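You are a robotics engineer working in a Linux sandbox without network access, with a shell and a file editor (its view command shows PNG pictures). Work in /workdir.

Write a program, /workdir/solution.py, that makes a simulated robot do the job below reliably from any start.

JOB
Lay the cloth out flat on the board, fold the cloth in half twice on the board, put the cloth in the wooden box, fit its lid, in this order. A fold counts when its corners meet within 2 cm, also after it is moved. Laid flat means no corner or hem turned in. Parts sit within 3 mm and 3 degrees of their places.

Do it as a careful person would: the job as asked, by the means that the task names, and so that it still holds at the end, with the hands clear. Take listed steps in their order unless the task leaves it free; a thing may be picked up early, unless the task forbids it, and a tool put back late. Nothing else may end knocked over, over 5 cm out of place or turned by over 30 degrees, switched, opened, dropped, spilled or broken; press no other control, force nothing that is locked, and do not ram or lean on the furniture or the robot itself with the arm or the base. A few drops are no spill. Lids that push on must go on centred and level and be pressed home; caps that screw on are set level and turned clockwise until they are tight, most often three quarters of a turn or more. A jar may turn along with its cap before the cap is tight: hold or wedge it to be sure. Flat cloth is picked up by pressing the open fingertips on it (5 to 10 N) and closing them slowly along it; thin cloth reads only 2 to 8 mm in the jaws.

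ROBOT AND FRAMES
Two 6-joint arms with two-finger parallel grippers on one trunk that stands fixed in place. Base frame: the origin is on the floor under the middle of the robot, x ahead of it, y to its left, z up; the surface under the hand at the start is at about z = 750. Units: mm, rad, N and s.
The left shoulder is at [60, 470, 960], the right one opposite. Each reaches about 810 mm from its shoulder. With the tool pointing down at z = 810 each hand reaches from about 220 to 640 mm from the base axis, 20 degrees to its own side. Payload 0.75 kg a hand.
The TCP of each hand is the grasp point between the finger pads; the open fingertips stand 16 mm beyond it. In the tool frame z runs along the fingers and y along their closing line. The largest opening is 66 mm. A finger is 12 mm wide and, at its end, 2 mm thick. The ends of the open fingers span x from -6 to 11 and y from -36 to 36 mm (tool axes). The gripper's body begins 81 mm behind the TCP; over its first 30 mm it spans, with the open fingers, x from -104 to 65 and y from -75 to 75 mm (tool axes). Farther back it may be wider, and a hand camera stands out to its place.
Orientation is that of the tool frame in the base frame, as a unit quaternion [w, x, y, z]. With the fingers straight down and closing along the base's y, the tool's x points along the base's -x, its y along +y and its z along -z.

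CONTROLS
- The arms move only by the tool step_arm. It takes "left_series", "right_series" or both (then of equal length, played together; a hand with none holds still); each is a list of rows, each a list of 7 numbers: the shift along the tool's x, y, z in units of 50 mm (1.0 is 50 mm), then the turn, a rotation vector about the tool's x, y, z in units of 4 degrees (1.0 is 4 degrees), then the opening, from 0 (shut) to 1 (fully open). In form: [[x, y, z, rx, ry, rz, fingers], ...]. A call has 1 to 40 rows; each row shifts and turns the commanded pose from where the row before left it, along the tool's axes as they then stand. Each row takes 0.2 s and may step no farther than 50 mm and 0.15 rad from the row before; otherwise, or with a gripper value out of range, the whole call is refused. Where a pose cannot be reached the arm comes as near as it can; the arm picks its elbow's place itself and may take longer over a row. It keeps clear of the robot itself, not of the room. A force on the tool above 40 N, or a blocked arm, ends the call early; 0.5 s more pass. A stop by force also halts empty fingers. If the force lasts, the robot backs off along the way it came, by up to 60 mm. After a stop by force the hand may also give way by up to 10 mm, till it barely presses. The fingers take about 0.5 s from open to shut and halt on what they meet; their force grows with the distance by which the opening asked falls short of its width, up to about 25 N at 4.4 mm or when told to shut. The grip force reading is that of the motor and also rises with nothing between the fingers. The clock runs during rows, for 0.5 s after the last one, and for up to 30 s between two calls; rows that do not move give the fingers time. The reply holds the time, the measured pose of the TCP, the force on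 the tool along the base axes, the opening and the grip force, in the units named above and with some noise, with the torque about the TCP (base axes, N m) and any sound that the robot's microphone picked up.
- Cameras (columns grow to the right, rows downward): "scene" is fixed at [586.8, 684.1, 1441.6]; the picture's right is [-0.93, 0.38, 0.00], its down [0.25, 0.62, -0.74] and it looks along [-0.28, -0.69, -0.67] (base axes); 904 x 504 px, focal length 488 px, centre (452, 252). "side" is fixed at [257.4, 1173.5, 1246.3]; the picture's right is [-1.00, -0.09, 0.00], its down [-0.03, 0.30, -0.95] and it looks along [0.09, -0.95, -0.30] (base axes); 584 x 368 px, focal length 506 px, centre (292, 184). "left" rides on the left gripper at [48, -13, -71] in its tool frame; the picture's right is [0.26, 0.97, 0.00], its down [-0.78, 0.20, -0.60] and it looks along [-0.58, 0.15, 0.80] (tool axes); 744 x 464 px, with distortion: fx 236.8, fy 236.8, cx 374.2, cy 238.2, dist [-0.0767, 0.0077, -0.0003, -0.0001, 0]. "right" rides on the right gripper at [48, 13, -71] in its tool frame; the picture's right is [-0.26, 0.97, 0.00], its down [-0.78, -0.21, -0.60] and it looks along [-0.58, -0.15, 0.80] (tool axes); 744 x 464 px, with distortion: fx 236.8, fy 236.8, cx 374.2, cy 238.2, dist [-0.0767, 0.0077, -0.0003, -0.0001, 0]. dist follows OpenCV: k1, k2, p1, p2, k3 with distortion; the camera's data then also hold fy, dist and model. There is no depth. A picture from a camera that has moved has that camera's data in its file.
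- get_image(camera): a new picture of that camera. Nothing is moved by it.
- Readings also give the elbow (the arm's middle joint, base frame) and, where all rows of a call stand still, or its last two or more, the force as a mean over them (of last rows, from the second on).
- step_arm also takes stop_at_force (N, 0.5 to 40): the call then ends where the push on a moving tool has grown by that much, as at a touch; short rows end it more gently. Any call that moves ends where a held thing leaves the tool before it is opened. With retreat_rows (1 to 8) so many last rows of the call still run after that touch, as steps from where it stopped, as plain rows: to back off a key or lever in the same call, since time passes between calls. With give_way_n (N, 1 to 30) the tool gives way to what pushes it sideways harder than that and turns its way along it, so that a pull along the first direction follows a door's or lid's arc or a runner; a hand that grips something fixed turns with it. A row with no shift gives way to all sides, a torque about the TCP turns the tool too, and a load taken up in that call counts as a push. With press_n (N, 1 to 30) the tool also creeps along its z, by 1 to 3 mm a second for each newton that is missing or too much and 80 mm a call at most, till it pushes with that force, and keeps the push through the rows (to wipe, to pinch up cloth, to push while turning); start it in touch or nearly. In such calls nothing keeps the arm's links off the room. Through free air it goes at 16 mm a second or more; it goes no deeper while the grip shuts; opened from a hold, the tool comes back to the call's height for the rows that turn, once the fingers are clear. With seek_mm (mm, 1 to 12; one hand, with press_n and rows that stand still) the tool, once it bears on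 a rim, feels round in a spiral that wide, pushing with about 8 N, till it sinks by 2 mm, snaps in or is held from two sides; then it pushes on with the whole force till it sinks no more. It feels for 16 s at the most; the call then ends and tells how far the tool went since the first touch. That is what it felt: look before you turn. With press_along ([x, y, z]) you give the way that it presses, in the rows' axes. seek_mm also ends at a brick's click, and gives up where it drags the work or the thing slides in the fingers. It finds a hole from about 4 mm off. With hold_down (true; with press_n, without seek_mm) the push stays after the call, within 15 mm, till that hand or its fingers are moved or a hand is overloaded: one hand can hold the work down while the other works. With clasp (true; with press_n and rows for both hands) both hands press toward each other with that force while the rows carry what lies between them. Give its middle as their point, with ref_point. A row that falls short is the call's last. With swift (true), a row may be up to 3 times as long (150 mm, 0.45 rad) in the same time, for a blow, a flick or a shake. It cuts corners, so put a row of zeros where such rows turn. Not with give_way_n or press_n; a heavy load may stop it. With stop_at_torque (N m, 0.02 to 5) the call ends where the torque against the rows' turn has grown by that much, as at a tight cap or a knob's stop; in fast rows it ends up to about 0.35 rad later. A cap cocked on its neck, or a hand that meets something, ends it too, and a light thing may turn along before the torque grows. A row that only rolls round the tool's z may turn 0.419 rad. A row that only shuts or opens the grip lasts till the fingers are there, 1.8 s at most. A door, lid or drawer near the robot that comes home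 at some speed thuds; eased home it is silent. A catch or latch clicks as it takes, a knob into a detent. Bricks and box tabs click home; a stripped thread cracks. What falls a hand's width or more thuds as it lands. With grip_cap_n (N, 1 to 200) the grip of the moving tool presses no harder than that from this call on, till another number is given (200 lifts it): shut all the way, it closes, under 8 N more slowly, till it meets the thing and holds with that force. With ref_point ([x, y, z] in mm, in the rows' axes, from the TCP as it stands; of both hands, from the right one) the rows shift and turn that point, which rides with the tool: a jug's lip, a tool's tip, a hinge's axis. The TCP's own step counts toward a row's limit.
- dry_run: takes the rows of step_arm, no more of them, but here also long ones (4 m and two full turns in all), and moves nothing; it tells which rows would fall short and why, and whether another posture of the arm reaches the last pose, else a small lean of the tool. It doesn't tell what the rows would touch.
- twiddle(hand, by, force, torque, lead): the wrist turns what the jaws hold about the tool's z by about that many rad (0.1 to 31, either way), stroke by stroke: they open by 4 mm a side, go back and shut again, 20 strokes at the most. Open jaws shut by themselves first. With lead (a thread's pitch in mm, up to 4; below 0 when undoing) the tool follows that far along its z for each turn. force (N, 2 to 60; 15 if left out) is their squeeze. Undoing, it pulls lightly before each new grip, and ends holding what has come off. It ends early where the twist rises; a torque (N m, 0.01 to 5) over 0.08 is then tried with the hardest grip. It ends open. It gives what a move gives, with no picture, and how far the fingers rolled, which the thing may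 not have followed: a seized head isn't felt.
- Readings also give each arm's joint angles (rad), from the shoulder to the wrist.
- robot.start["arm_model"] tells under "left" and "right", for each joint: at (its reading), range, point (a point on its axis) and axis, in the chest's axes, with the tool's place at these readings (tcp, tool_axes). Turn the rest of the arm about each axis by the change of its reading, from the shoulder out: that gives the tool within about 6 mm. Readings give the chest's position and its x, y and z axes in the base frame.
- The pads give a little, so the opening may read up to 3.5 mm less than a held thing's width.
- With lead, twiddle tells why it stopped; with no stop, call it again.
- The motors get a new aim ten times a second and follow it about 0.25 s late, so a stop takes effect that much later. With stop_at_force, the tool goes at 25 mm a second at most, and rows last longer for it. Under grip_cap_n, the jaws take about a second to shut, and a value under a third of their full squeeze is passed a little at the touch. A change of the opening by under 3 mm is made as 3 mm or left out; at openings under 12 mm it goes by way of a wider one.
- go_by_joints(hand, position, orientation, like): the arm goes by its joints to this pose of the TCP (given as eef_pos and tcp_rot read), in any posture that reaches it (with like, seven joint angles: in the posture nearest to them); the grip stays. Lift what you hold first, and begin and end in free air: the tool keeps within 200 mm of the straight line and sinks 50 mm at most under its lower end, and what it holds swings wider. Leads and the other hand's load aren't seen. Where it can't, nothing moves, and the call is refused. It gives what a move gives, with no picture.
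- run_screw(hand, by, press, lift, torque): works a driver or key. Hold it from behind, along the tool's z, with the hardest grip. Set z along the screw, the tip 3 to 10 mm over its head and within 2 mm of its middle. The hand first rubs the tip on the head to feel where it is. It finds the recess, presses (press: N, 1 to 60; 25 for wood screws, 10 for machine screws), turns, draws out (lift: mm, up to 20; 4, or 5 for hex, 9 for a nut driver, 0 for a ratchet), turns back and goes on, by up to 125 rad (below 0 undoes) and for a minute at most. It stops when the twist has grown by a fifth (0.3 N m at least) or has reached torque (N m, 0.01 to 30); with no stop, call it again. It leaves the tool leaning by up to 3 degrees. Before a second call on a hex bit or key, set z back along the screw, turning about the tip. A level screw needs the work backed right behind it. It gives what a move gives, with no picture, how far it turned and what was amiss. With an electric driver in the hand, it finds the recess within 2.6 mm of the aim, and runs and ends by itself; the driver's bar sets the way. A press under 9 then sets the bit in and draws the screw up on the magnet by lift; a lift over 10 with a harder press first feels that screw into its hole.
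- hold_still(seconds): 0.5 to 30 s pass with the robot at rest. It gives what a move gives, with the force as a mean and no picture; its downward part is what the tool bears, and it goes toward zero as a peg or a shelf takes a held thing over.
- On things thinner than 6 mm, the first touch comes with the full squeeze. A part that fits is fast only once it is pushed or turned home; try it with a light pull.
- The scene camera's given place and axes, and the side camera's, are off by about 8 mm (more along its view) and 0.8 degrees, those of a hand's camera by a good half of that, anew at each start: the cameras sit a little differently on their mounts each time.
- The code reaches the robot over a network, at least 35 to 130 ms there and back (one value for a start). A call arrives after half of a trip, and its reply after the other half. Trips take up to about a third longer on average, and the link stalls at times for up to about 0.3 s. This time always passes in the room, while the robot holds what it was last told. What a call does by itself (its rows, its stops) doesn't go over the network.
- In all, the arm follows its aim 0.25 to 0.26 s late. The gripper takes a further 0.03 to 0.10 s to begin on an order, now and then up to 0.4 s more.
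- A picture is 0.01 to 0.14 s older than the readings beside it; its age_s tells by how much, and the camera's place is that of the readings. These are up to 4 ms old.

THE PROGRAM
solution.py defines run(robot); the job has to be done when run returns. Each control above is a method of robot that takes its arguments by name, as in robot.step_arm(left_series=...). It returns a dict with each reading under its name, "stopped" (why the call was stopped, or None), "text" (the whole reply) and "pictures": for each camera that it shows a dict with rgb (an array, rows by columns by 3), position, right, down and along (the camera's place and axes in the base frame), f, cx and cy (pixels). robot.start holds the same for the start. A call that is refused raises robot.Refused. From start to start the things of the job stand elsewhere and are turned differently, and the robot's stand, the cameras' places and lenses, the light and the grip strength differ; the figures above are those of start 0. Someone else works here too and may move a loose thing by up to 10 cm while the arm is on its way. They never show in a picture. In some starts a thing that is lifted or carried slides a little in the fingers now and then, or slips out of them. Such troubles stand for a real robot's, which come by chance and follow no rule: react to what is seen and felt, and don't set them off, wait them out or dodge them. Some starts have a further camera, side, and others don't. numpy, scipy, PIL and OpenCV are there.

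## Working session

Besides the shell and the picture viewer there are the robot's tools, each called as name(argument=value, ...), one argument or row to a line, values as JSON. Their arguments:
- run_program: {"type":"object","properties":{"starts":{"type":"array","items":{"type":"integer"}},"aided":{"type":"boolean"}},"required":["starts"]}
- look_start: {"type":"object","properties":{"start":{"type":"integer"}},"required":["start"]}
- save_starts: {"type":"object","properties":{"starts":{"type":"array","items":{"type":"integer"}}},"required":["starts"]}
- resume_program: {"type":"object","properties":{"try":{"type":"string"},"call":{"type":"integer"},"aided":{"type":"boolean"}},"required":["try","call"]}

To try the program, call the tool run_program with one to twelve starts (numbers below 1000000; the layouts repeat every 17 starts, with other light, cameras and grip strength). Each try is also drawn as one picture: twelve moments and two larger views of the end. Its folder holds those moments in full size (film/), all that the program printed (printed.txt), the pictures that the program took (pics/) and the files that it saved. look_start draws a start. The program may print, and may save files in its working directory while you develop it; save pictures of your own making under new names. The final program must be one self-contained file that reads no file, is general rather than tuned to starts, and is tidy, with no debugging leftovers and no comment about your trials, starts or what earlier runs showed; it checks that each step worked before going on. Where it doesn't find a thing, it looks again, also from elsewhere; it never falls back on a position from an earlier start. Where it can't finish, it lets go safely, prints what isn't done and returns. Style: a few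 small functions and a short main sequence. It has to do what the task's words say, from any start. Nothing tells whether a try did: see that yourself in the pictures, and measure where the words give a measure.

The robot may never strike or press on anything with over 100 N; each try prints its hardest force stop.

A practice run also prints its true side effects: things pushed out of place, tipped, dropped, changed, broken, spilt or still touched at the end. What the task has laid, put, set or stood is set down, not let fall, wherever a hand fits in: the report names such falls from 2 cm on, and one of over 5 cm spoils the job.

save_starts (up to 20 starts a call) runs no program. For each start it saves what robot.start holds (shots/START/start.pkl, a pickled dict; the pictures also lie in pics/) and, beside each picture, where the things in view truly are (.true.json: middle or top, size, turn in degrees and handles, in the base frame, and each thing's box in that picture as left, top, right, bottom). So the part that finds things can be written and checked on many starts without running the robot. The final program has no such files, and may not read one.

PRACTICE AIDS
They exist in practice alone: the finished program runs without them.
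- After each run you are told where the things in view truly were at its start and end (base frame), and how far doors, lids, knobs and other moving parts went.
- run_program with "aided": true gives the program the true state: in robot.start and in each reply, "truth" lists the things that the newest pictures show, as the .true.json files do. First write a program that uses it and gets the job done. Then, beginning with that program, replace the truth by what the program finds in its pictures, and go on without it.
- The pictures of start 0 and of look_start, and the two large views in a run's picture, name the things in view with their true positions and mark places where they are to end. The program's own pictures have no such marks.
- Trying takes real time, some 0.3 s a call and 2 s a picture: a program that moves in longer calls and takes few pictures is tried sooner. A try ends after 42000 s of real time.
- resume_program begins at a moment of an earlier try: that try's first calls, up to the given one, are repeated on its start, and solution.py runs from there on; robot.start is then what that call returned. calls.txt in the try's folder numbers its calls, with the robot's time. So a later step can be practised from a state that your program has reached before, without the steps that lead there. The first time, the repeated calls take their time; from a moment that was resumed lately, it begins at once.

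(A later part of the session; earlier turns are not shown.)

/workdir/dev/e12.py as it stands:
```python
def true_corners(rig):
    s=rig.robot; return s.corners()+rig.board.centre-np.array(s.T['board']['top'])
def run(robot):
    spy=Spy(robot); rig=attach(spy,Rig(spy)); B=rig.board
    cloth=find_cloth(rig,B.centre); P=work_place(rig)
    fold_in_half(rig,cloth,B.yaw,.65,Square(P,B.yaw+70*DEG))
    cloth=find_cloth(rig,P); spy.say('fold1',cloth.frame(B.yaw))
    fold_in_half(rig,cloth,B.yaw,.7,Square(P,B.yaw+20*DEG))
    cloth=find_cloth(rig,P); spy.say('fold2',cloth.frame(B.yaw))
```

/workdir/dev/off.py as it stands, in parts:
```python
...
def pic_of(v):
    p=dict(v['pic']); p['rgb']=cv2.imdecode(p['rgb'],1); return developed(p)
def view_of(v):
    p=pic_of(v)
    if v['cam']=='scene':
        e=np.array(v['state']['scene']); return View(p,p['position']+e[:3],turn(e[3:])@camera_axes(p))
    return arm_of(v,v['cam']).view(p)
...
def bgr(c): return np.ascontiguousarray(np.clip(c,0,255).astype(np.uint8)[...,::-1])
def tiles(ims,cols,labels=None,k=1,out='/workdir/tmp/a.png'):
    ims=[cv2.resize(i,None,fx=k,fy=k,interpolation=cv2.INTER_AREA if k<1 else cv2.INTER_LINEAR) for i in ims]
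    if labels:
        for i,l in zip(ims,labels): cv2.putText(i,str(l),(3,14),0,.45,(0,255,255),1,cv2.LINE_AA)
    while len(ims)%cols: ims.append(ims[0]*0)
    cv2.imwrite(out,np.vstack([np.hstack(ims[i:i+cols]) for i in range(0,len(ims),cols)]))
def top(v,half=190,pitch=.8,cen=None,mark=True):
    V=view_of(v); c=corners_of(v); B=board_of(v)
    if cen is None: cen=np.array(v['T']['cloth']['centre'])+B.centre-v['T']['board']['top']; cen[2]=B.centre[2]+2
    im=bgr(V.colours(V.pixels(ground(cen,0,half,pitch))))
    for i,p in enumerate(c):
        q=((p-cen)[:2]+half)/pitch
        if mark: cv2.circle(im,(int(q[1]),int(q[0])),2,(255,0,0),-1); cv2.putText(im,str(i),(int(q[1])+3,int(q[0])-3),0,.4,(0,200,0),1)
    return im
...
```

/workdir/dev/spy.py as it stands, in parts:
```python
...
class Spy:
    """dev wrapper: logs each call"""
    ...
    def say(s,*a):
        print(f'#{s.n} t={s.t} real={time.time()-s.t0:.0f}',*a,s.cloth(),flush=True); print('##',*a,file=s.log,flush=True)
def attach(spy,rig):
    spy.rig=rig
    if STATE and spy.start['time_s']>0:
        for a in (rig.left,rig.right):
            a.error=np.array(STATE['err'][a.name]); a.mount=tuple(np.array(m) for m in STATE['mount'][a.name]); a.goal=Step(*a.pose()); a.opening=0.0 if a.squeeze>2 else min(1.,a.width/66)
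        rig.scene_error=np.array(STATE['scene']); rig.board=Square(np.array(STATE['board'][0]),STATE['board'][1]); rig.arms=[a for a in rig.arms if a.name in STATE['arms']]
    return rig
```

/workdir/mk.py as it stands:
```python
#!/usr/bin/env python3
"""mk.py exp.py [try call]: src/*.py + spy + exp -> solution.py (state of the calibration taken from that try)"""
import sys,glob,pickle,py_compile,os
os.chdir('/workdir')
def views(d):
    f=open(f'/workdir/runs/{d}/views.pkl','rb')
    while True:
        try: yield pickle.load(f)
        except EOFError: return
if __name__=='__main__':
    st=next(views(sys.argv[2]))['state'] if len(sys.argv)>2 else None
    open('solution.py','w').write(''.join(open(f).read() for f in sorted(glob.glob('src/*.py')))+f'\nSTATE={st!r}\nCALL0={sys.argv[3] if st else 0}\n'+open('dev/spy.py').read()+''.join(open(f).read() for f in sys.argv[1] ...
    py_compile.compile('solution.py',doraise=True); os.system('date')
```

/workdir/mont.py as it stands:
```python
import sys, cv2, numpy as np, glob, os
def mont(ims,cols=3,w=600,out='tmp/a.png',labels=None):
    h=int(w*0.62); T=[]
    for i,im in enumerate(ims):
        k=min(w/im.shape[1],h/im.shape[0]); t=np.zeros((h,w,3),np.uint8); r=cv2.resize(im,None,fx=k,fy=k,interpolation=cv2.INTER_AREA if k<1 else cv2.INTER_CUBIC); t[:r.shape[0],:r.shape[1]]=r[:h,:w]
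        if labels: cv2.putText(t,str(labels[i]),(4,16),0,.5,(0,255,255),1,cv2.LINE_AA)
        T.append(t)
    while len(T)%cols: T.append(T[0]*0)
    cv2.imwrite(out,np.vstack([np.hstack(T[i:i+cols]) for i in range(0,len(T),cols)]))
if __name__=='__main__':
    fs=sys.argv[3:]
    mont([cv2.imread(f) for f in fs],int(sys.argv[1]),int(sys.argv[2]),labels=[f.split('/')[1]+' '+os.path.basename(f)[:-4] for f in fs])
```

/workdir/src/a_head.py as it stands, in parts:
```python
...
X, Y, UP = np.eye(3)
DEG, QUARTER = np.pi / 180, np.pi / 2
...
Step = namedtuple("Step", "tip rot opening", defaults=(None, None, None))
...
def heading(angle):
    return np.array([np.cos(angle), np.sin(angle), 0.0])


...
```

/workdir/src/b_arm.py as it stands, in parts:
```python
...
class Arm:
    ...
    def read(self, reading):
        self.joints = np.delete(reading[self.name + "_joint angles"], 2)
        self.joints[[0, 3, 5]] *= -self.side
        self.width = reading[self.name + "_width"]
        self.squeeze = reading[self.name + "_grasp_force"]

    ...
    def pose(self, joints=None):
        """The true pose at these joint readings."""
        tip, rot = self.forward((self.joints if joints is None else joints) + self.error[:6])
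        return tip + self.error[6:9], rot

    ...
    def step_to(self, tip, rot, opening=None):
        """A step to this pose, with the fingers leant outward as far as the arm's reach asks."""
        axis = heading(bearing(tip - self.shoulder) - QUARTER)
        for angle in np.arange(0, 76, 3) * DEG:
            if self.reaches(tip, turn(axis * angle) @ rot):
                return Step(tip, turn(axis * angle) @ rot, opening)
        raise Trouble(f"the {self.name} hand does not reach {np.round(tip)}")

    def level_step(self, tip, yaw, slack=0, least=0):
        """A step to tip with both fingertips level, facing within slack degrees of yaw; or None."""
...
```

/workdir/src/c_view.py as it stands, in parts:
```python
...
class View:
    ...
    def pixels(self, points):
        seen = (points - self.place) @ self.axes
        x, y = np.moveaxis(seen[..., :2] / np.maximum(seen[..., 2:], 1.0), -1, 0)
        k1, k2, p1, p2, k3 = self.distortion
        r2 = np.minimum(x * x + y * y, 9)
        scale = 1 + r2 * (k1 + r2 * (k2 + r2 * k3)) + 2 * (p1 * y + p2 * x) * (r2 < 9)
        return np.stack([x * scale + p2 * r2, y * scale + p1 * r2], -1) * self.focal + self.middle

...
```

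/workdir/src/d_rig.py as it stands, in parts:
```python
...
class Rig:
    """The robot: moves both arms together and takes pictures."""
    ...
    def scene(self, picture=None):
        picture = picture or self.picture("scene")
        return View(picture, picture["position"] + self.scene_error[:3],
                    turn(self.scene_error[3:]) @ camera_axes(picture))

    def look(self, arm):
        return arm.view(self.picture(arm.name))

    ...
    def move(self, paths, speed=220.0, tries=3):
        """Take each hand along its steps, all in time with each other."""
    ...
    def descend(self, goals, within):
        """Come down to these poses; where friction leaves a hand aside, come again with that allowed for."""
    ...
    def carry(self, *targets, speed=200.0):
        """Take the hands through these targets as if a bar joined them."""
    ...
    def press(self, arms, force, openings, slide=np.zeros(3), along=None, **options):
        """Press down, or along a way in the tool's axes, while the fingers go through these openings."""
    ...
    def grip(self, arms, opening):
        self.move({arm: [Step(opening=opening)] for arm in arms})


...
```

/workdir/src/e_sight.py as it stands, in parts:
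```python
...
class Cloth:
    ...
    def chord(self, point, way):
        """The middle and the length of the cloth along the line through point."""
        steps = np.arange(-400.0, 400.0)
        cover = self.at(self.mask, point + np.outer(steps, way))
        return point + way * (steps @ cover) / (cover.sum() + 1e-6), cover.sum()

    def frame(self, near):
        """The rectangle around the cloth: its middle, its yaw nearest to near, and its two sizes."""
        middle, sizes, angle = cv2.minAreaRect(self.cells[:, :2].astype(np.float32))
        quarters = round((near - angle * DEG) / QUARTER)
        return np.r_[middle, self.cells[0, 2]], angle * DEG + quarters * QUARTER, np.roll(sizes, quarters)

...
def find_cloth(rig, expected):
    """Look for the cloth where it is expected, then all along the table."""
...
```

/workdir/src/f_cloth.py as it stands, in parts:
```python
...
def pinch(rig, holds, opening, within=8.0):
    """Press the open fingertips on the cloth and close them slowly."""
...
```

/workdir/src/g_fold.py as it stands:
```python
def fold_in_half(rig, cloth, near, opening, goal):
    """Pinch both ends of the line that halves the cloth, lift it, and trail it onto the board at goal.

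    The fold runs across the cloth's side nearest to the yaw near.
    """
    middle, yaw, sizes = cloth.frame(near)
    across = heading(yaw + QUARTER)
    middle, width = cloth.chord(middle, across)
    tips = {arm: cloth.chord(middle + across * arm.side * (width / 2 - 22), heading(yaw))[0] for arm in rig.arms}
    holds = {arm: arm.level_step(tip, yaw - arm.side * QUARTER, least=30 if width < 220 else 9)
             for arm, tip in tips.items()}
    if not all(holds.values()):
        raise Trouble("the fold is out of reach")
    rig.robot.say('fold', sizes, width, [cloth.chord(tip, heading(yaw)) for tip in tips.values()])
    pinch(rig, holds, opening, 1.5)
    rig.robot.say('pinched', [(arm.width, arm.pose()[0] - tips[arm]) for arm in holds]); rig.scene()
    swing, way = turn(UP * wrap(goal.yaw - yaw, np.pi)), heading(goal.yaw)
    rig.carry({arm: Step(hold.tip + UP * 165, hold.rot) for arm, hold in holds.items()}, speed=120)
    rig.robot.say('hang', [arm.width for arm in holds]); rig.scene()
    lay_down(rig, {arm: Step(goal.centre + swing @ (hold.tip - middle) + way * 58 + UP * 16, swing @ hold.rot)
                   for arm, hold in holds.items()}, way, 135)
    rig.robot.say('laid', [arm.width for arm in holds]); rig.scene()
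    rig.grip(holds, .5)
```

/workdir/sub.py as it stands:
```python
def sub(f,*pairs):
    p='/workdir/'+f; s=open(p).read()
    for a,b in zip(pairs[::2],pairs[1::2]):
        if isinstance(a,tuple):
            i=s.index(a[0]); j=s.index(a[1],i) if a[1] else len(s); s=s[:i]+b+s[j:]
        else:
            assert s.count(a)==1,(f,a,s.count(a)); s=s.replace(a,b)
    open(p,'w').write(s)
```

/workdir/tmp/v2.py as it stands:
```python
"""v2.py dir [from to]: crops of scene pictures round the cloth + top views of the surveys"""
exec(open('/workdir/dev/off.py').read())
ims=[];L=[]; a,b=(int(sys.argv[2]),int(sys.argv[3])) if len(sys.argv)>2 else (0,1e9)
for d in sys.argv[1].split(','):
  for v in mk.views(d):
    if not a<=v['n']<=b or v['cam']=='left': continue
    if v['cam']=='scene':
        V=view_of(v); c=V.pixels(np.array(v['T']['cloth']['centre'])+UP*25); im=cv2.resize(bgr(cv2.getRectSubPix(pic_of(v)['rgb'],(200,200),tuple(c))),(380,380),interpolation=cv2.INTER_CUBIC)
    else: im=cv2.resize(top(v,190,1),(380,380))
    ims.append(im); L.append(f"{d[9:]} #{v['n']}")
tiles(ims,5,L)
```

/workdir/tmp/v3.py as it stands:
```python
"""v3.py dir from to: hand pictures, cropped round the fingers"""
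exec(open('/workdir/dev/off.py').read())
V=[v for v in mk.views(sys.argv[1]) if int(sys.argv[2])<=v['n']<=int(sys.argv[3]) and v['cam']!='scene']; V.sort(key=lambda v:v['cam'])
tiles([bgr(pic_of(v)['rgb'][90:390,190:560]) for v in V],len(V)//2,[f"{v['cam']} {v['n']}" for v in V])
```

View /workdir/tmp/a.png

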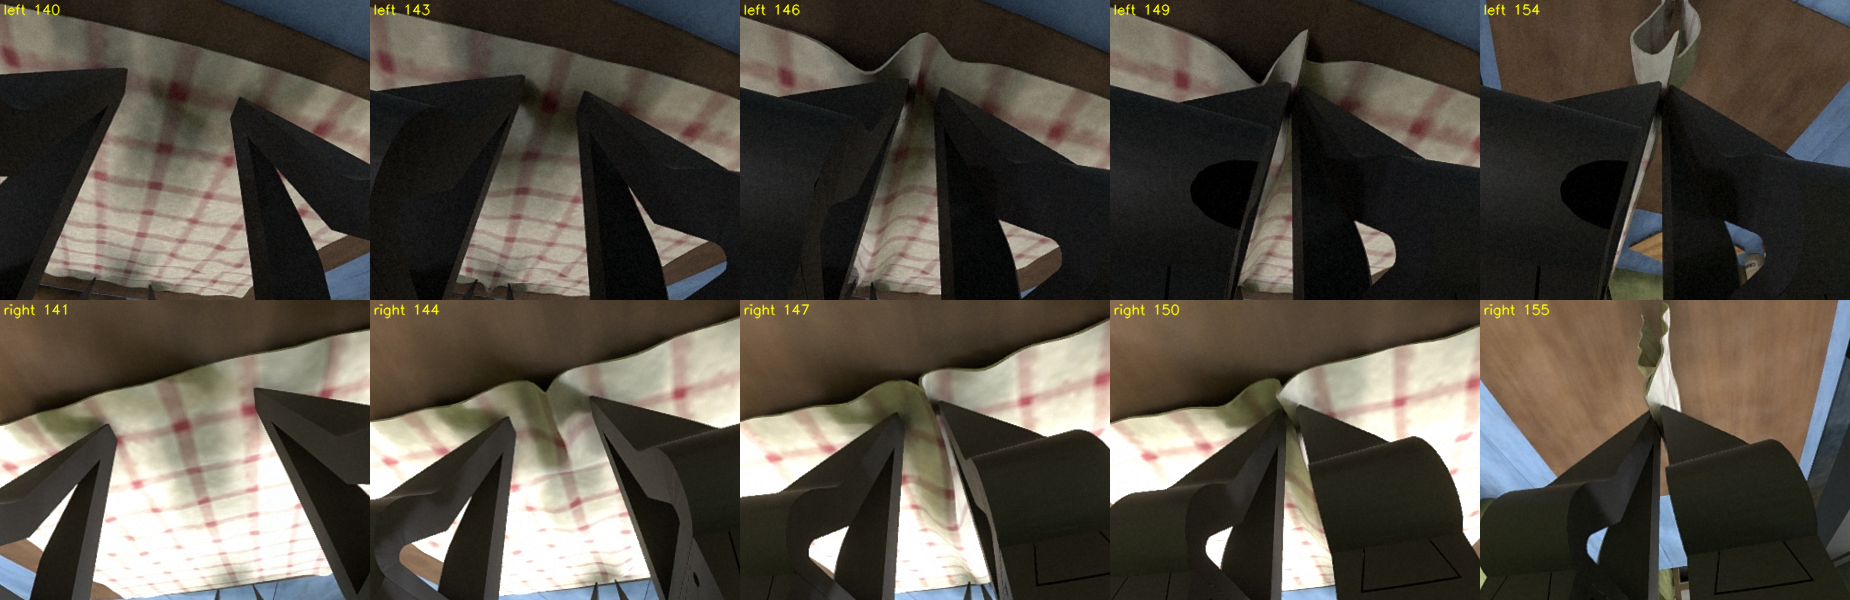

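```bash
cd /workdir
python3 - <<'E'
from sub import sub
sub('src/g_fold.py',"UP * 165","UP * 190","    rig.grip(holds, .5)\n",'''    rig.move({arm: [Step(opening=.3), arm.step_to(arm.goal.tip + way * 40, arm.goal.rot)] for arm in holds}, 80)
    rig.scene()
''',"way * 58 + UP * 16","way * 58 + UP * 14","way, 135)","way, 145)")
sub('dev/e12.py',".65,",".72,",",.7,",",1.,")
E
./mk.py dev/e12.py 016_start2 127
```

```text
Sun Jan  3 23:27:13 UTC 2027
```

resume_program(
  try="016_start2",
  call=127,
  aided=true,
)

```text
start 2: the program ran to its end; ended at 298 s after 41 calls; force stops 0; side effects: none; picture: runs/021_start2/film.png
truly, at the start (base frame, mm): cloth middle [427.0, 351.0, 755.0], its own corners [[405.0, 417.0, 734.0], [342.0, 364.0, 741.0], [535.0, 308.0, 734.0], [442.0, 409.0, 734.0]], 22% lying open; board top [421.0, -32.0, 739.0], turned -91.0 degrees; cloth box top [324.0, -381.0, 739.0], turned -91.0 degrees; wooden lid middle [600.0, -383.0, 755.0], turned -117.0 degrees; wooden box middle [324.0, -381.0, 755.0], turned -91.0 degrees
truly, at the end (base frame, mm): cloth middle [443.0, 15.0, 749.0], its own corners [[437.0, -78.0, 740.0], [421.0, -59.0, 740.0], [344.0, -61.0, 742.0], [388.0, -92.0, 740.0]], 30% lying open; board top [421.0, -32.0, 739.0], turned -91.0 degrees; cloth box top [324.0, -381.0, 739.0], turned -91.0 degrees; wooden lid middle [600.0, -383.0, 755.0], turned -117.0 degrees; wooden box middle [324.0, -381.0, 755.0], turned -91.0 degrees
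#134 t=241.8 real=12 fold [316. 318.] 314.0 [(array([415.6, 141.3, 739. ]), np.float64(316.0)), (array([ 415.6, -128.7,  739. ]), np.float64(312.0))] [[259, -156, 740], [572, -148, 741], [570, 164, 740], [256, 152, 741]] open=0.99 top=749.0
#138 t=251.5 real=25 pinched [(1.5, array([ 0.9, -1.7, -2.3])), (2.3, array([1. , 3.1, 0.7]))] [[279, -158, 740], [557, -142, 740], [544, 172, 740], [279, 159, 741]] open=0.88 top=755.0
#142 t=255.8 real=39 hang [1.5, 2.3] [[410, -159, 769], [422, -137, 768], [389, 171, 789], [391, 154, 761]] open=0.08 top=924.0
#145 t=261.0 real=56 laid [1.5, 2.3] [[551, -112, 740], [534, -104, 740], [234, -2, 744], [244, -42, 740]] open=0.49 top=759.0
#151 t=267.6 real=70 fold1 (array([428. ,  20.2, 739. ]), -0.2709468135113535, array([335.8, 171.9])) [[571, -87, 740], [553, -79, 740], [251, 13, 745], [261, -25, 740]] open=0.53 top=766.0
#151 t=267.6 real=70 fold [335.8 171.9] 154.74783278359587 [(array([437.7,  71.3, 739. ]), np.float64(323.324474898042)), (array([421.9, -39.3, 739. ]), np.float64(315.49185536175935))] [[571, -87, 740], [553, -79, 740], [251, 13, 745], [261, -25, 740]] open=0.53 top=766.0
#155 t=278.4 real=94 pinched [(3.8, array([ 2.9, -3.3,  1. ])), (9.1, array([5.1, 1.3, 4.7]))] [[536, -88, 740], [529, -75, 740], [272, 16, 745], [289, -29, 740]] open=0.44 top=765.0
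#159 t=282.5 real=116 hang [3.4, 3.4] [[423, -64, 786], [428, -51, 793], [396, -4, 740], [412, -45, 770]] open=0.1 top=928.0
#162 t=286.8 real=131 laid [3.4, 3.0] [[403, -86, 741], [388, -67, 740], [310, -71, 742], [355, -99, 740]] open=0.28 top=770.0
#168 t=297.6 real=164 fold2 (array([427.6,   7.5, 739. ]), 0.29145678246194895, array([196.7, 169.9])) [[437, -78, 740], [421, -59, 740], [344, -61, 742], [388, -92, 740]] open=0.3 top=776.0
```

```bash
cd /workdir && python3 tmp/v2.py 021_start2 140 300
```

```text
(no output)
```

View /workdir/tmp/a.png

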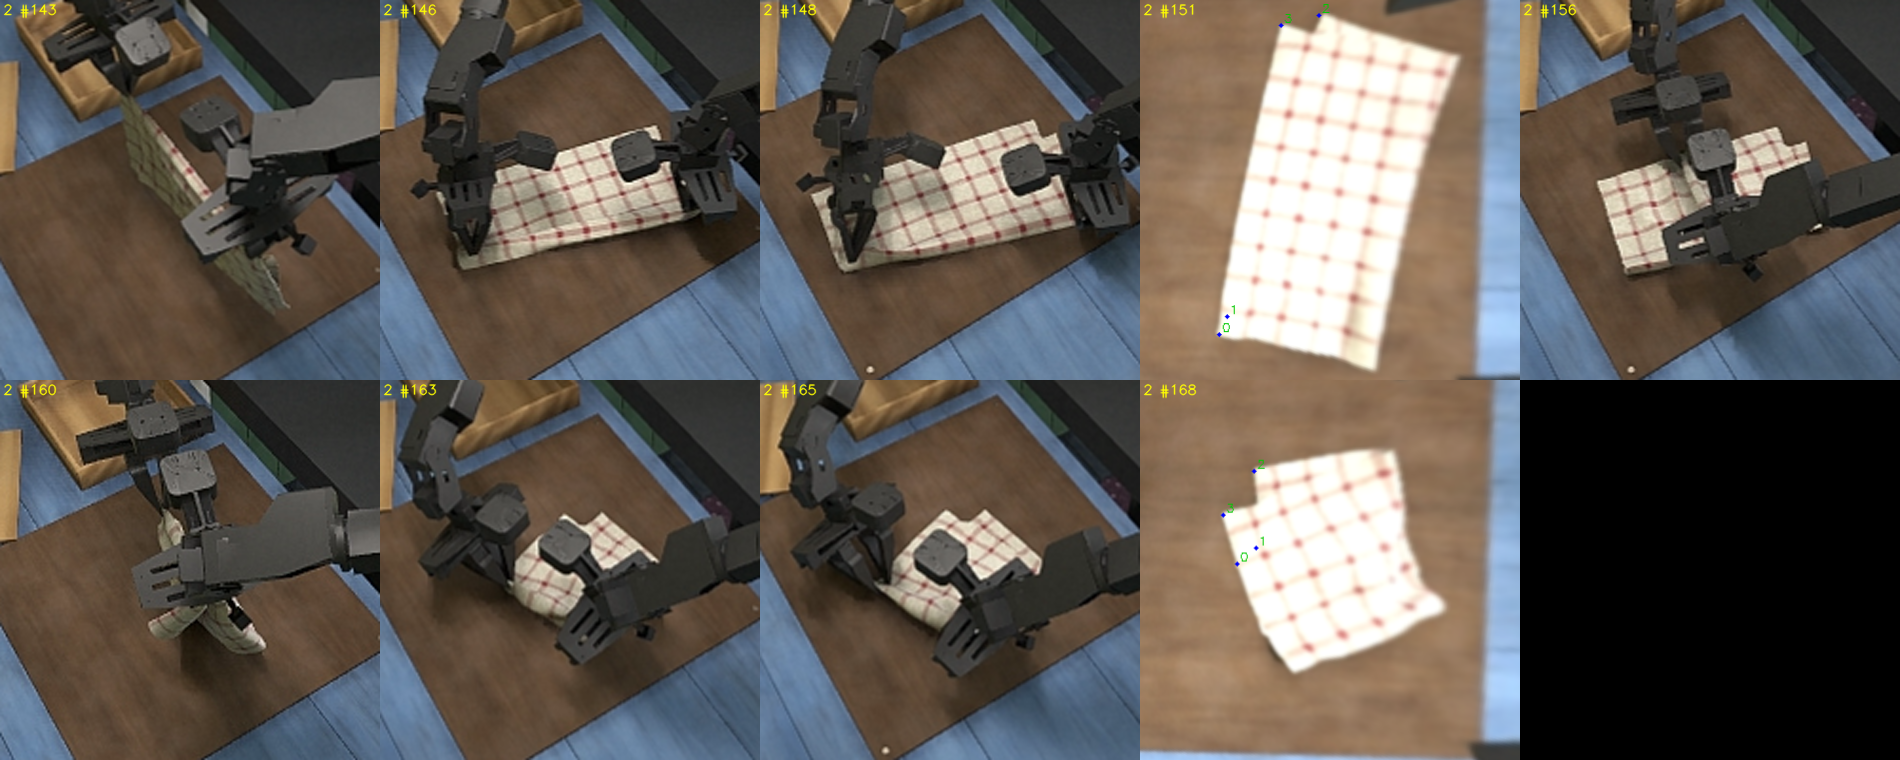

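```bash
cd /workdir
cat > dev/e14.py <<'E'
def both(rig,tag):
    for a in rig.arms: rig.look(a)
    rig.scene(); rig.robot.say(tag,[(a.width,a.pose()[0].round()) for a in rig.arms])
def run(robot):
    spy=Spy(robot); rig=attach(spy,Rig(spy)); B=rig.board
    cloth=find_cloth(rig,B.centre); middle,yaw,sizes=cloth.frame(B.yaw); across=heading(yaw+QUARTER); way=-heading(yaw)
    middle, width = cloth.chord(middle, across)
    ch = {arm: cloth.chord(middle + across * arm.side * (width / 2 - 18), way) for arm in rig.arms}
    holds = {arm: arm.level_step(m-way*(l/2-31), yaw - arm.side * QUARTER, least=9) for arm, (m,l) in ch.items()}
    pinch(rig,holds,.72,1.5); both(rig,'pinched')
    rig.carry(*({a:Step(h.tip+way*s+UP*z,h.rot) for a,h in holds.items()} for s,z in ((15,45),(60,90),(120,105),(180,75),(225,35),(238,16))),speed=120); both(rig,'laid')
    rig.grip(holds,.9); both(rig,'open')
    rig.move({a:[Step(a.goal.tip+UP*60,a.goal.rot)] for a in holds}); both(rig,'up')
    cloth=find_cloth(rig,middle); spy.say('fold1',cloth.frame(B.yaw))
E
cat > tmp/v3.py <<'E'
"""v3.py dir from to: hand pictures cropped round the fingers, scene crops; one row a camera"""
exec(open('/workdir/dev/off.py').read())
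V=[v for v in mk.views(sys.argv[1]) if int(sys.argv[2])<=v['n']<=int(sys.argv[3])]; R=[]
for cam in ('left','right','scene'):
    r=[]
    for v in V:
        if v['cam']!=cam: continue
        if cam=='scene': c=view_of(v).pixels(np.array(v['T']['cloth']['centre'])+UP*15); im=cv2.getRectSubPix(pic_of(v)['rgb'],(210,170),tuple(c))
        elif 'survey' in v['where']: im=top(v,185,1)[35:335,:,::-1]
        else: im=pic_of(v)['rgb'][20:380,152:596]
        im=cv2.resize(bgr(im),(370,300),interpolation=cv2.INTER_CUBIC); cv2.putText(im,f"{cam} {v['n']}",(3,14),0,.45,(0,255,255),1); r.append(im)
    if r: R.append(r)
n=max(map(len,R)); tiles([i for r in R for i in r+[r[0]*0]*(n-len(r))],n)
E
./mk.py dev/e14.py 016_start2 127
```

```text
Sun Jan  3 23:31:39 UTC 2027
```

resume_program(
  try="016_start2",
  call=127,
  aided=true,
)

```text
start 2: the program ran to its end; ended at 268 s after 32 calls; force stops 0; side effects: none; picture: runs/022_start2/film.png
truly, at the start (base frame, mm): cloth middle [427.0, 351.0, 755.0], its own corners [[405.0, 417.0, 734.0], [342.0, 364.0, 741.0], [535.0, 308.0, 734.0], [442.0, 409.0, 734.0]], 22% lying open; board top [421.0, -32.0, 739.0], turned -91.0 degrees; cloth box top [324.0, -381.0, 739.0], turned -91.0 degrees; wooden lid middle [600.0, -383.0, 755.0], turned -117.0 degrees; wooden box middle [324.0, -381.0, 755.0], turned -91.0 degrees
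truly, at the end (base frame, mm): cloth middle [345.0, 4.0, 743.0], its own corners [[278.0, -158.0, 740.0], [318.0, -142.0, 747.0], [328.0, 161.0, 744.0], [275.0, 156.0, 742.0]], 46% lying open; board top [421.0, -32.0, 739.0], turned -91.0 degrees; cloth box top [324.0, -381.0, 739.0], turned -91.0 degrees; wooden lid middle [600.0, -383.0, 755.0], turned -117.0 degrees; wooden box middle [324.0, -381.0, 755.0], turned -91.0 degrees
#142 t=256.8 real=34 pinched [(2.3, array([544., 144., 736.])), (2.3, array([ 543., -129.,  738.]))] [[279, -159, 740], [558, -146, 740], [546, 155, 739], [281, 158, 741]] open=0.93 top=756.0
#148 t=262.6 real=54 laid [(2.3, array([306., 145., 752.])), (2.3, array([ 302., -134.,  755.]))] [[279, -159, 740], [317, -146, 743], [308, 155, 752], [275, 156, 742]] open=0.46 top=770.0
#152 t=264.1 real=58 open [(59.7, array([307., 146., 751.])), (59.7, array([ 302., -135.,  754.]))] [[278, -158, 740], [318, -142, 747], [328, 161, 744], [275, 156, 742]] open=0.46 top=762.0
#156 t=265.3 real=61 up [(59.7, array([302., 150., 798.])), (59.7, array([ 296., -142.,  800.]))] [[278, -158, 740], [318, -142, 747], [328, 161, 744], [275, 156, 742]] open=0.46 top=762.0
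#159 t=268.1 real=64 fold1 (array([347.1,   2.3, 739. ]), 0.0, array([140., 320.])) [[278, -158, 740], [318, -142, 747], [328, 161, 744], [275, 156, 742]] open=0.46 top=762.0
```

```bash
cd /workdir && python3 tmp/v3.py 022_start2 135 300
```

```text
(no output)
```

View /workdir/tmp/a.png

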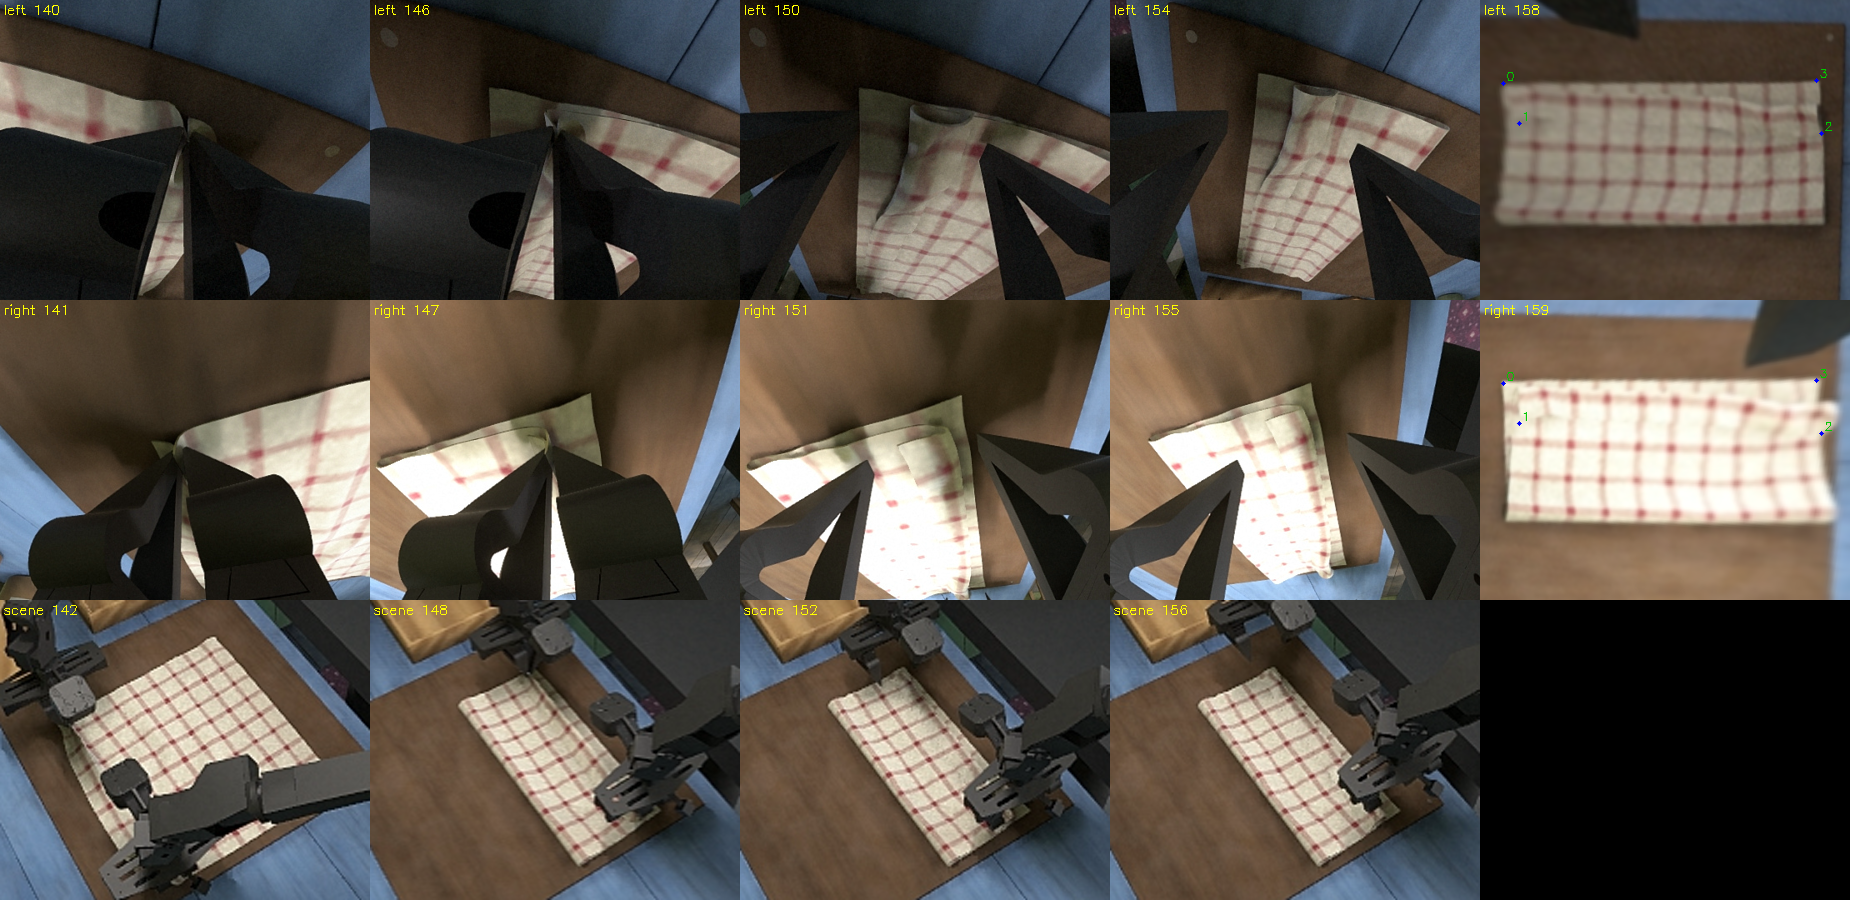

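```bash
cd /workdir && cat dev/e7.py dev/e8.py | cut -c1-220; cat > dev/e14.py <<'E'
def both(rig,tag):
    for a in rig.arms: rig.look(a)
    rig.robot.say(tag,[(a.width,a.pose()[0].round()) for a in rig.arms])
def run(robot):
    spy=Spy(robot); rig=attach(spy,Rig(spy)); B=rig.board; L,R=rig.arms
    cloth=find_cloth(rig,B.centre); middle,yaw,sizes=cloth.frame(B.yaw); across=heading(yaw+QUARTER); way=-heading(yaw)
    middle, width = cloth.chord(middle, across)
    ch = {arm: cloth.chord(middle + across * arm.side * (width / 2 - 16), way) for arm in rig.arms}
    I={L:21,R:14}
    holds = {arm: arm.level_step(m-way*(l/2-I[arm]), yaw - arm.side * QUARTER, least=9) for arm, (m,l) in ch.items()}
    rig.move({arm: [arm.step_to(hold.tip + UP * 110, hold.rot, .57)] for arm, hold in holds.items()})
    rig.descend({arm: Step(hold.tip + UP * 14, hold.rot) for arm, hold in holds.items()}, 1.5)
    rig.press(holds,8,[.57]*3,grip_cap_n=22); both(rig,'down')
    rig.press(holds,8,[.57,.47,.37,.28,.2,0,0],grip_cap_n=22); both(rig,'pinched')
    rig.carry(*({a:Step(h.tip+way*s+UP*z,h.rot) for a,h in holds.items()} for s,z in ((15,45),(65,100),(130,115),(200,80),(248,38),(262,22))),speed=120); both(rig,'laid')
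    rig.grip(holds,.9); both(rig,'open')
    rig.move({a:[Step(a.goal.tip+UP*60,a.goal.rot)] for a in holds}); both(rig,'up')
E
./mk.py dev/e14.py 016_start2 127
```

```text
def run(robot):
    spy=Spy(robot); rig=attach(spy,Rig(spy)); B=rig.board; L,R=rig.left,rig.right; z=B.centre[2]
    def far(): 
        c=true_corners(rig); c=c[np.argsort(c[:,0])]; c[:,2]=z; n,f=c[:2],c[2:]; return dict(zip((R,L),n[np.argsort(n[:,1])])),dict(zip((R,L),f[np.argsort(f[:,1])]))
    overlook(rig)
    n,f=far(); T={a:f[a]-X*22-Y*a.side*20 for a in f}
    xpinch(rig,{a:(p,pinch_pose(a,p,0)) for a,p in T.items()})
    mid=on_board(B,0,20)
    P=lambda a,s,h: a.step_to(mid+[135-s,a.side*130,h],-a.side*QUARTER)
    rig.move({a:[P(a,*k) for k in ((40,80),(160,250),(330,335))] for a in T}); spy.say('hang',L.width,L.squeeze,R.width,R.squeeze)
    rig.move({a:[P(a,*k) for k in ((310,290),(220,250),(135,200),(75,150),(35,100),(12,50),(0,8))] for a in T},150); spy.say('laid')
    rig.grip(T,.6); spy.say('open'); overlook(rig); rig.scene(); spy.say('flat')
    n,f=far(); T={a:f[a]-X*22-Y*a.side*20 for a in f}; G={a:n[a]+X*20-Y*a.side*20 for a in f}
    xpinch(rig,{a:(p,pinch_pose(a,p,0)) for a,p in T.items()},rows=5)
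    rig.move({a:[a.step_to(T[a]+(G[a]-T[a])*s+UP*h,-a.side*QUARTER) for s,h in((.04,40),(.2,95),(.5,115),(.75,90),(.92,45),(1,14))] for a in T},150); spy.say('folded',L.width,L.squeeze,R.width,R.squeeze,L.pose()[0],R.pos
    rig.grip(T,.7); spy.say('open'); rig.look(L); rig.look(R); overlook(rig); rig.scene(); spy.say('fold1')
def run(robot):
    spy=Spy(robot); rig=attach(spy,Rig(spy)); B=rig.board; L,R=rig.left,rig.right; z=B.centre[2]
    def far(): 
        c=true_corners(rig); c=c[np.argsort(c[:,0])]; c[:,2]=z; n,f=c[:2],c[2:]; return dict(zip((R,L),n[np.argsort(n[:,1])])),dict(zip((R,L),f[np.argsort(f[:,1])]))
    n,f=far(); ins=OP*33+4; T={a:n[a]+X*ins-Y*a.side*SIDE for a in f}; G={a:f[a]+X*0-Y*a.side*SIDE for a in f}
    xpinch(rig,{a:(p,pinch_pose(a,p,0,0)) for a,p in T.items()},op=OP,rows=4)
    rig.move({a:[a.step_to(T[a]+(G[a]-T[a])*s+UP*h,-a.side*QUARTER) for s,h in((.04,40),(.2,95),(.5,115),(.75,90),(.88,55),(.95,H))] for a in T},150); spy.say('folded',L.width,R.width,L.pose()[0],R.pose()[0]); rig.look(L
    rig.grip(T,.7); spy.say('open'); rig.look(L); rig.look(R); overlook(rig); spy.say('fold1')
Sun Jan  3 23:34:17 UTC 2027
```

resume_program(
  try="016_start2",
  call=127,
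  aided=true,
)

```text
start 2: the program ran to its end; ended at 264 s after 31 calls; force stops 0; side effects: none; picture: runs/023_start2/film.png
truly, at the start (base frame, mm): cloth middle [427.0, 351.0, 755.0], its own corners [[405.0, 417.0, 734.0], [342.0, 364.0, 741.0], [535.0, 308.0, 734.0], [442.0, 409.0, 734.0]], 22% lying open; board top [421.0, -32.0, 739.0], turned -91.0 degrees; cloth box top [324.0, -381.0, 739.0], turned -91.0 degrees; wooden lid middle [600.0, -383.0, 755.0], turned -117.0 degrees; wooden box middle [324.0, -381.0, 755.0], turned -91.0 degrees
truly, at the end (base frame, mm): cloth middle [337.0, 4.0, 743.0], its own corners [[276.0, -160.0, 740.0], [267.0, -154.0, 749.0], [258.0, 158.0, 756.0], [258.0, 153.0, 742.0]], 51% lying open; board top [421.0, -32.0, 739.0], turned -91.0 degrees; cloth box top [324.0, -381.0, 739.0], turned -91.0 degrees; wooden lid middle [600.0, -383.0, 755.0], turned -117.0 degrees; wooden box middle [324.0, -381.0, 755.0], turned -91.0 degrees
#144 t=252.8 real=21 down [(38.0, array([549., 151., 737.])), (37.6, array([ 558., -131.,  740.]))] [[259, -156, 740], [572, -147, 740], [569, 165, 740], [256, 152, 741]] open=0.99 top=749.0
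#147 t=255.4 real=30 pinched [(2.3, array([552., 146., 736.])), (2.3, array([ 558., -127.,  738.]))] [[275, -159, 740], [561, -139, 752], [554, 161, 740], [276, 157, 741]] open=0.95 top=753.0
#152 t=261.5 real=50 laid [(2.3, array([288., 149., 760.])), (2.3, array([ 296., -138.,  760.]))] [[276, -160, 740], [299, -148, 772], [290, 162, 763], [259, 152, 742]] open=0.48 top=776.0
#155 t=263.1 real=54 open [(60.0, array([286., 151., 758.])), (59.7, array([ 295., -138.,  759.]))] [[276, -160, 740], [267, -154, 749], [258, 158, 756], [258, 153, 742]] open=0.51 top=756.0
#158 t=264.3 real=57 up [(60.0, array([285., 153., 808.])), (59.7, array([ 290., -145.,  806.]))] [[276, -160, 740], [267, -154, 749], [258, 158, 756], [258, 153, 742]] open=0.51 top=756.0
```

```bash
cd /workdir && python3 tmp/v3.py 023_start2 135 300
```

```text
(no output)
```

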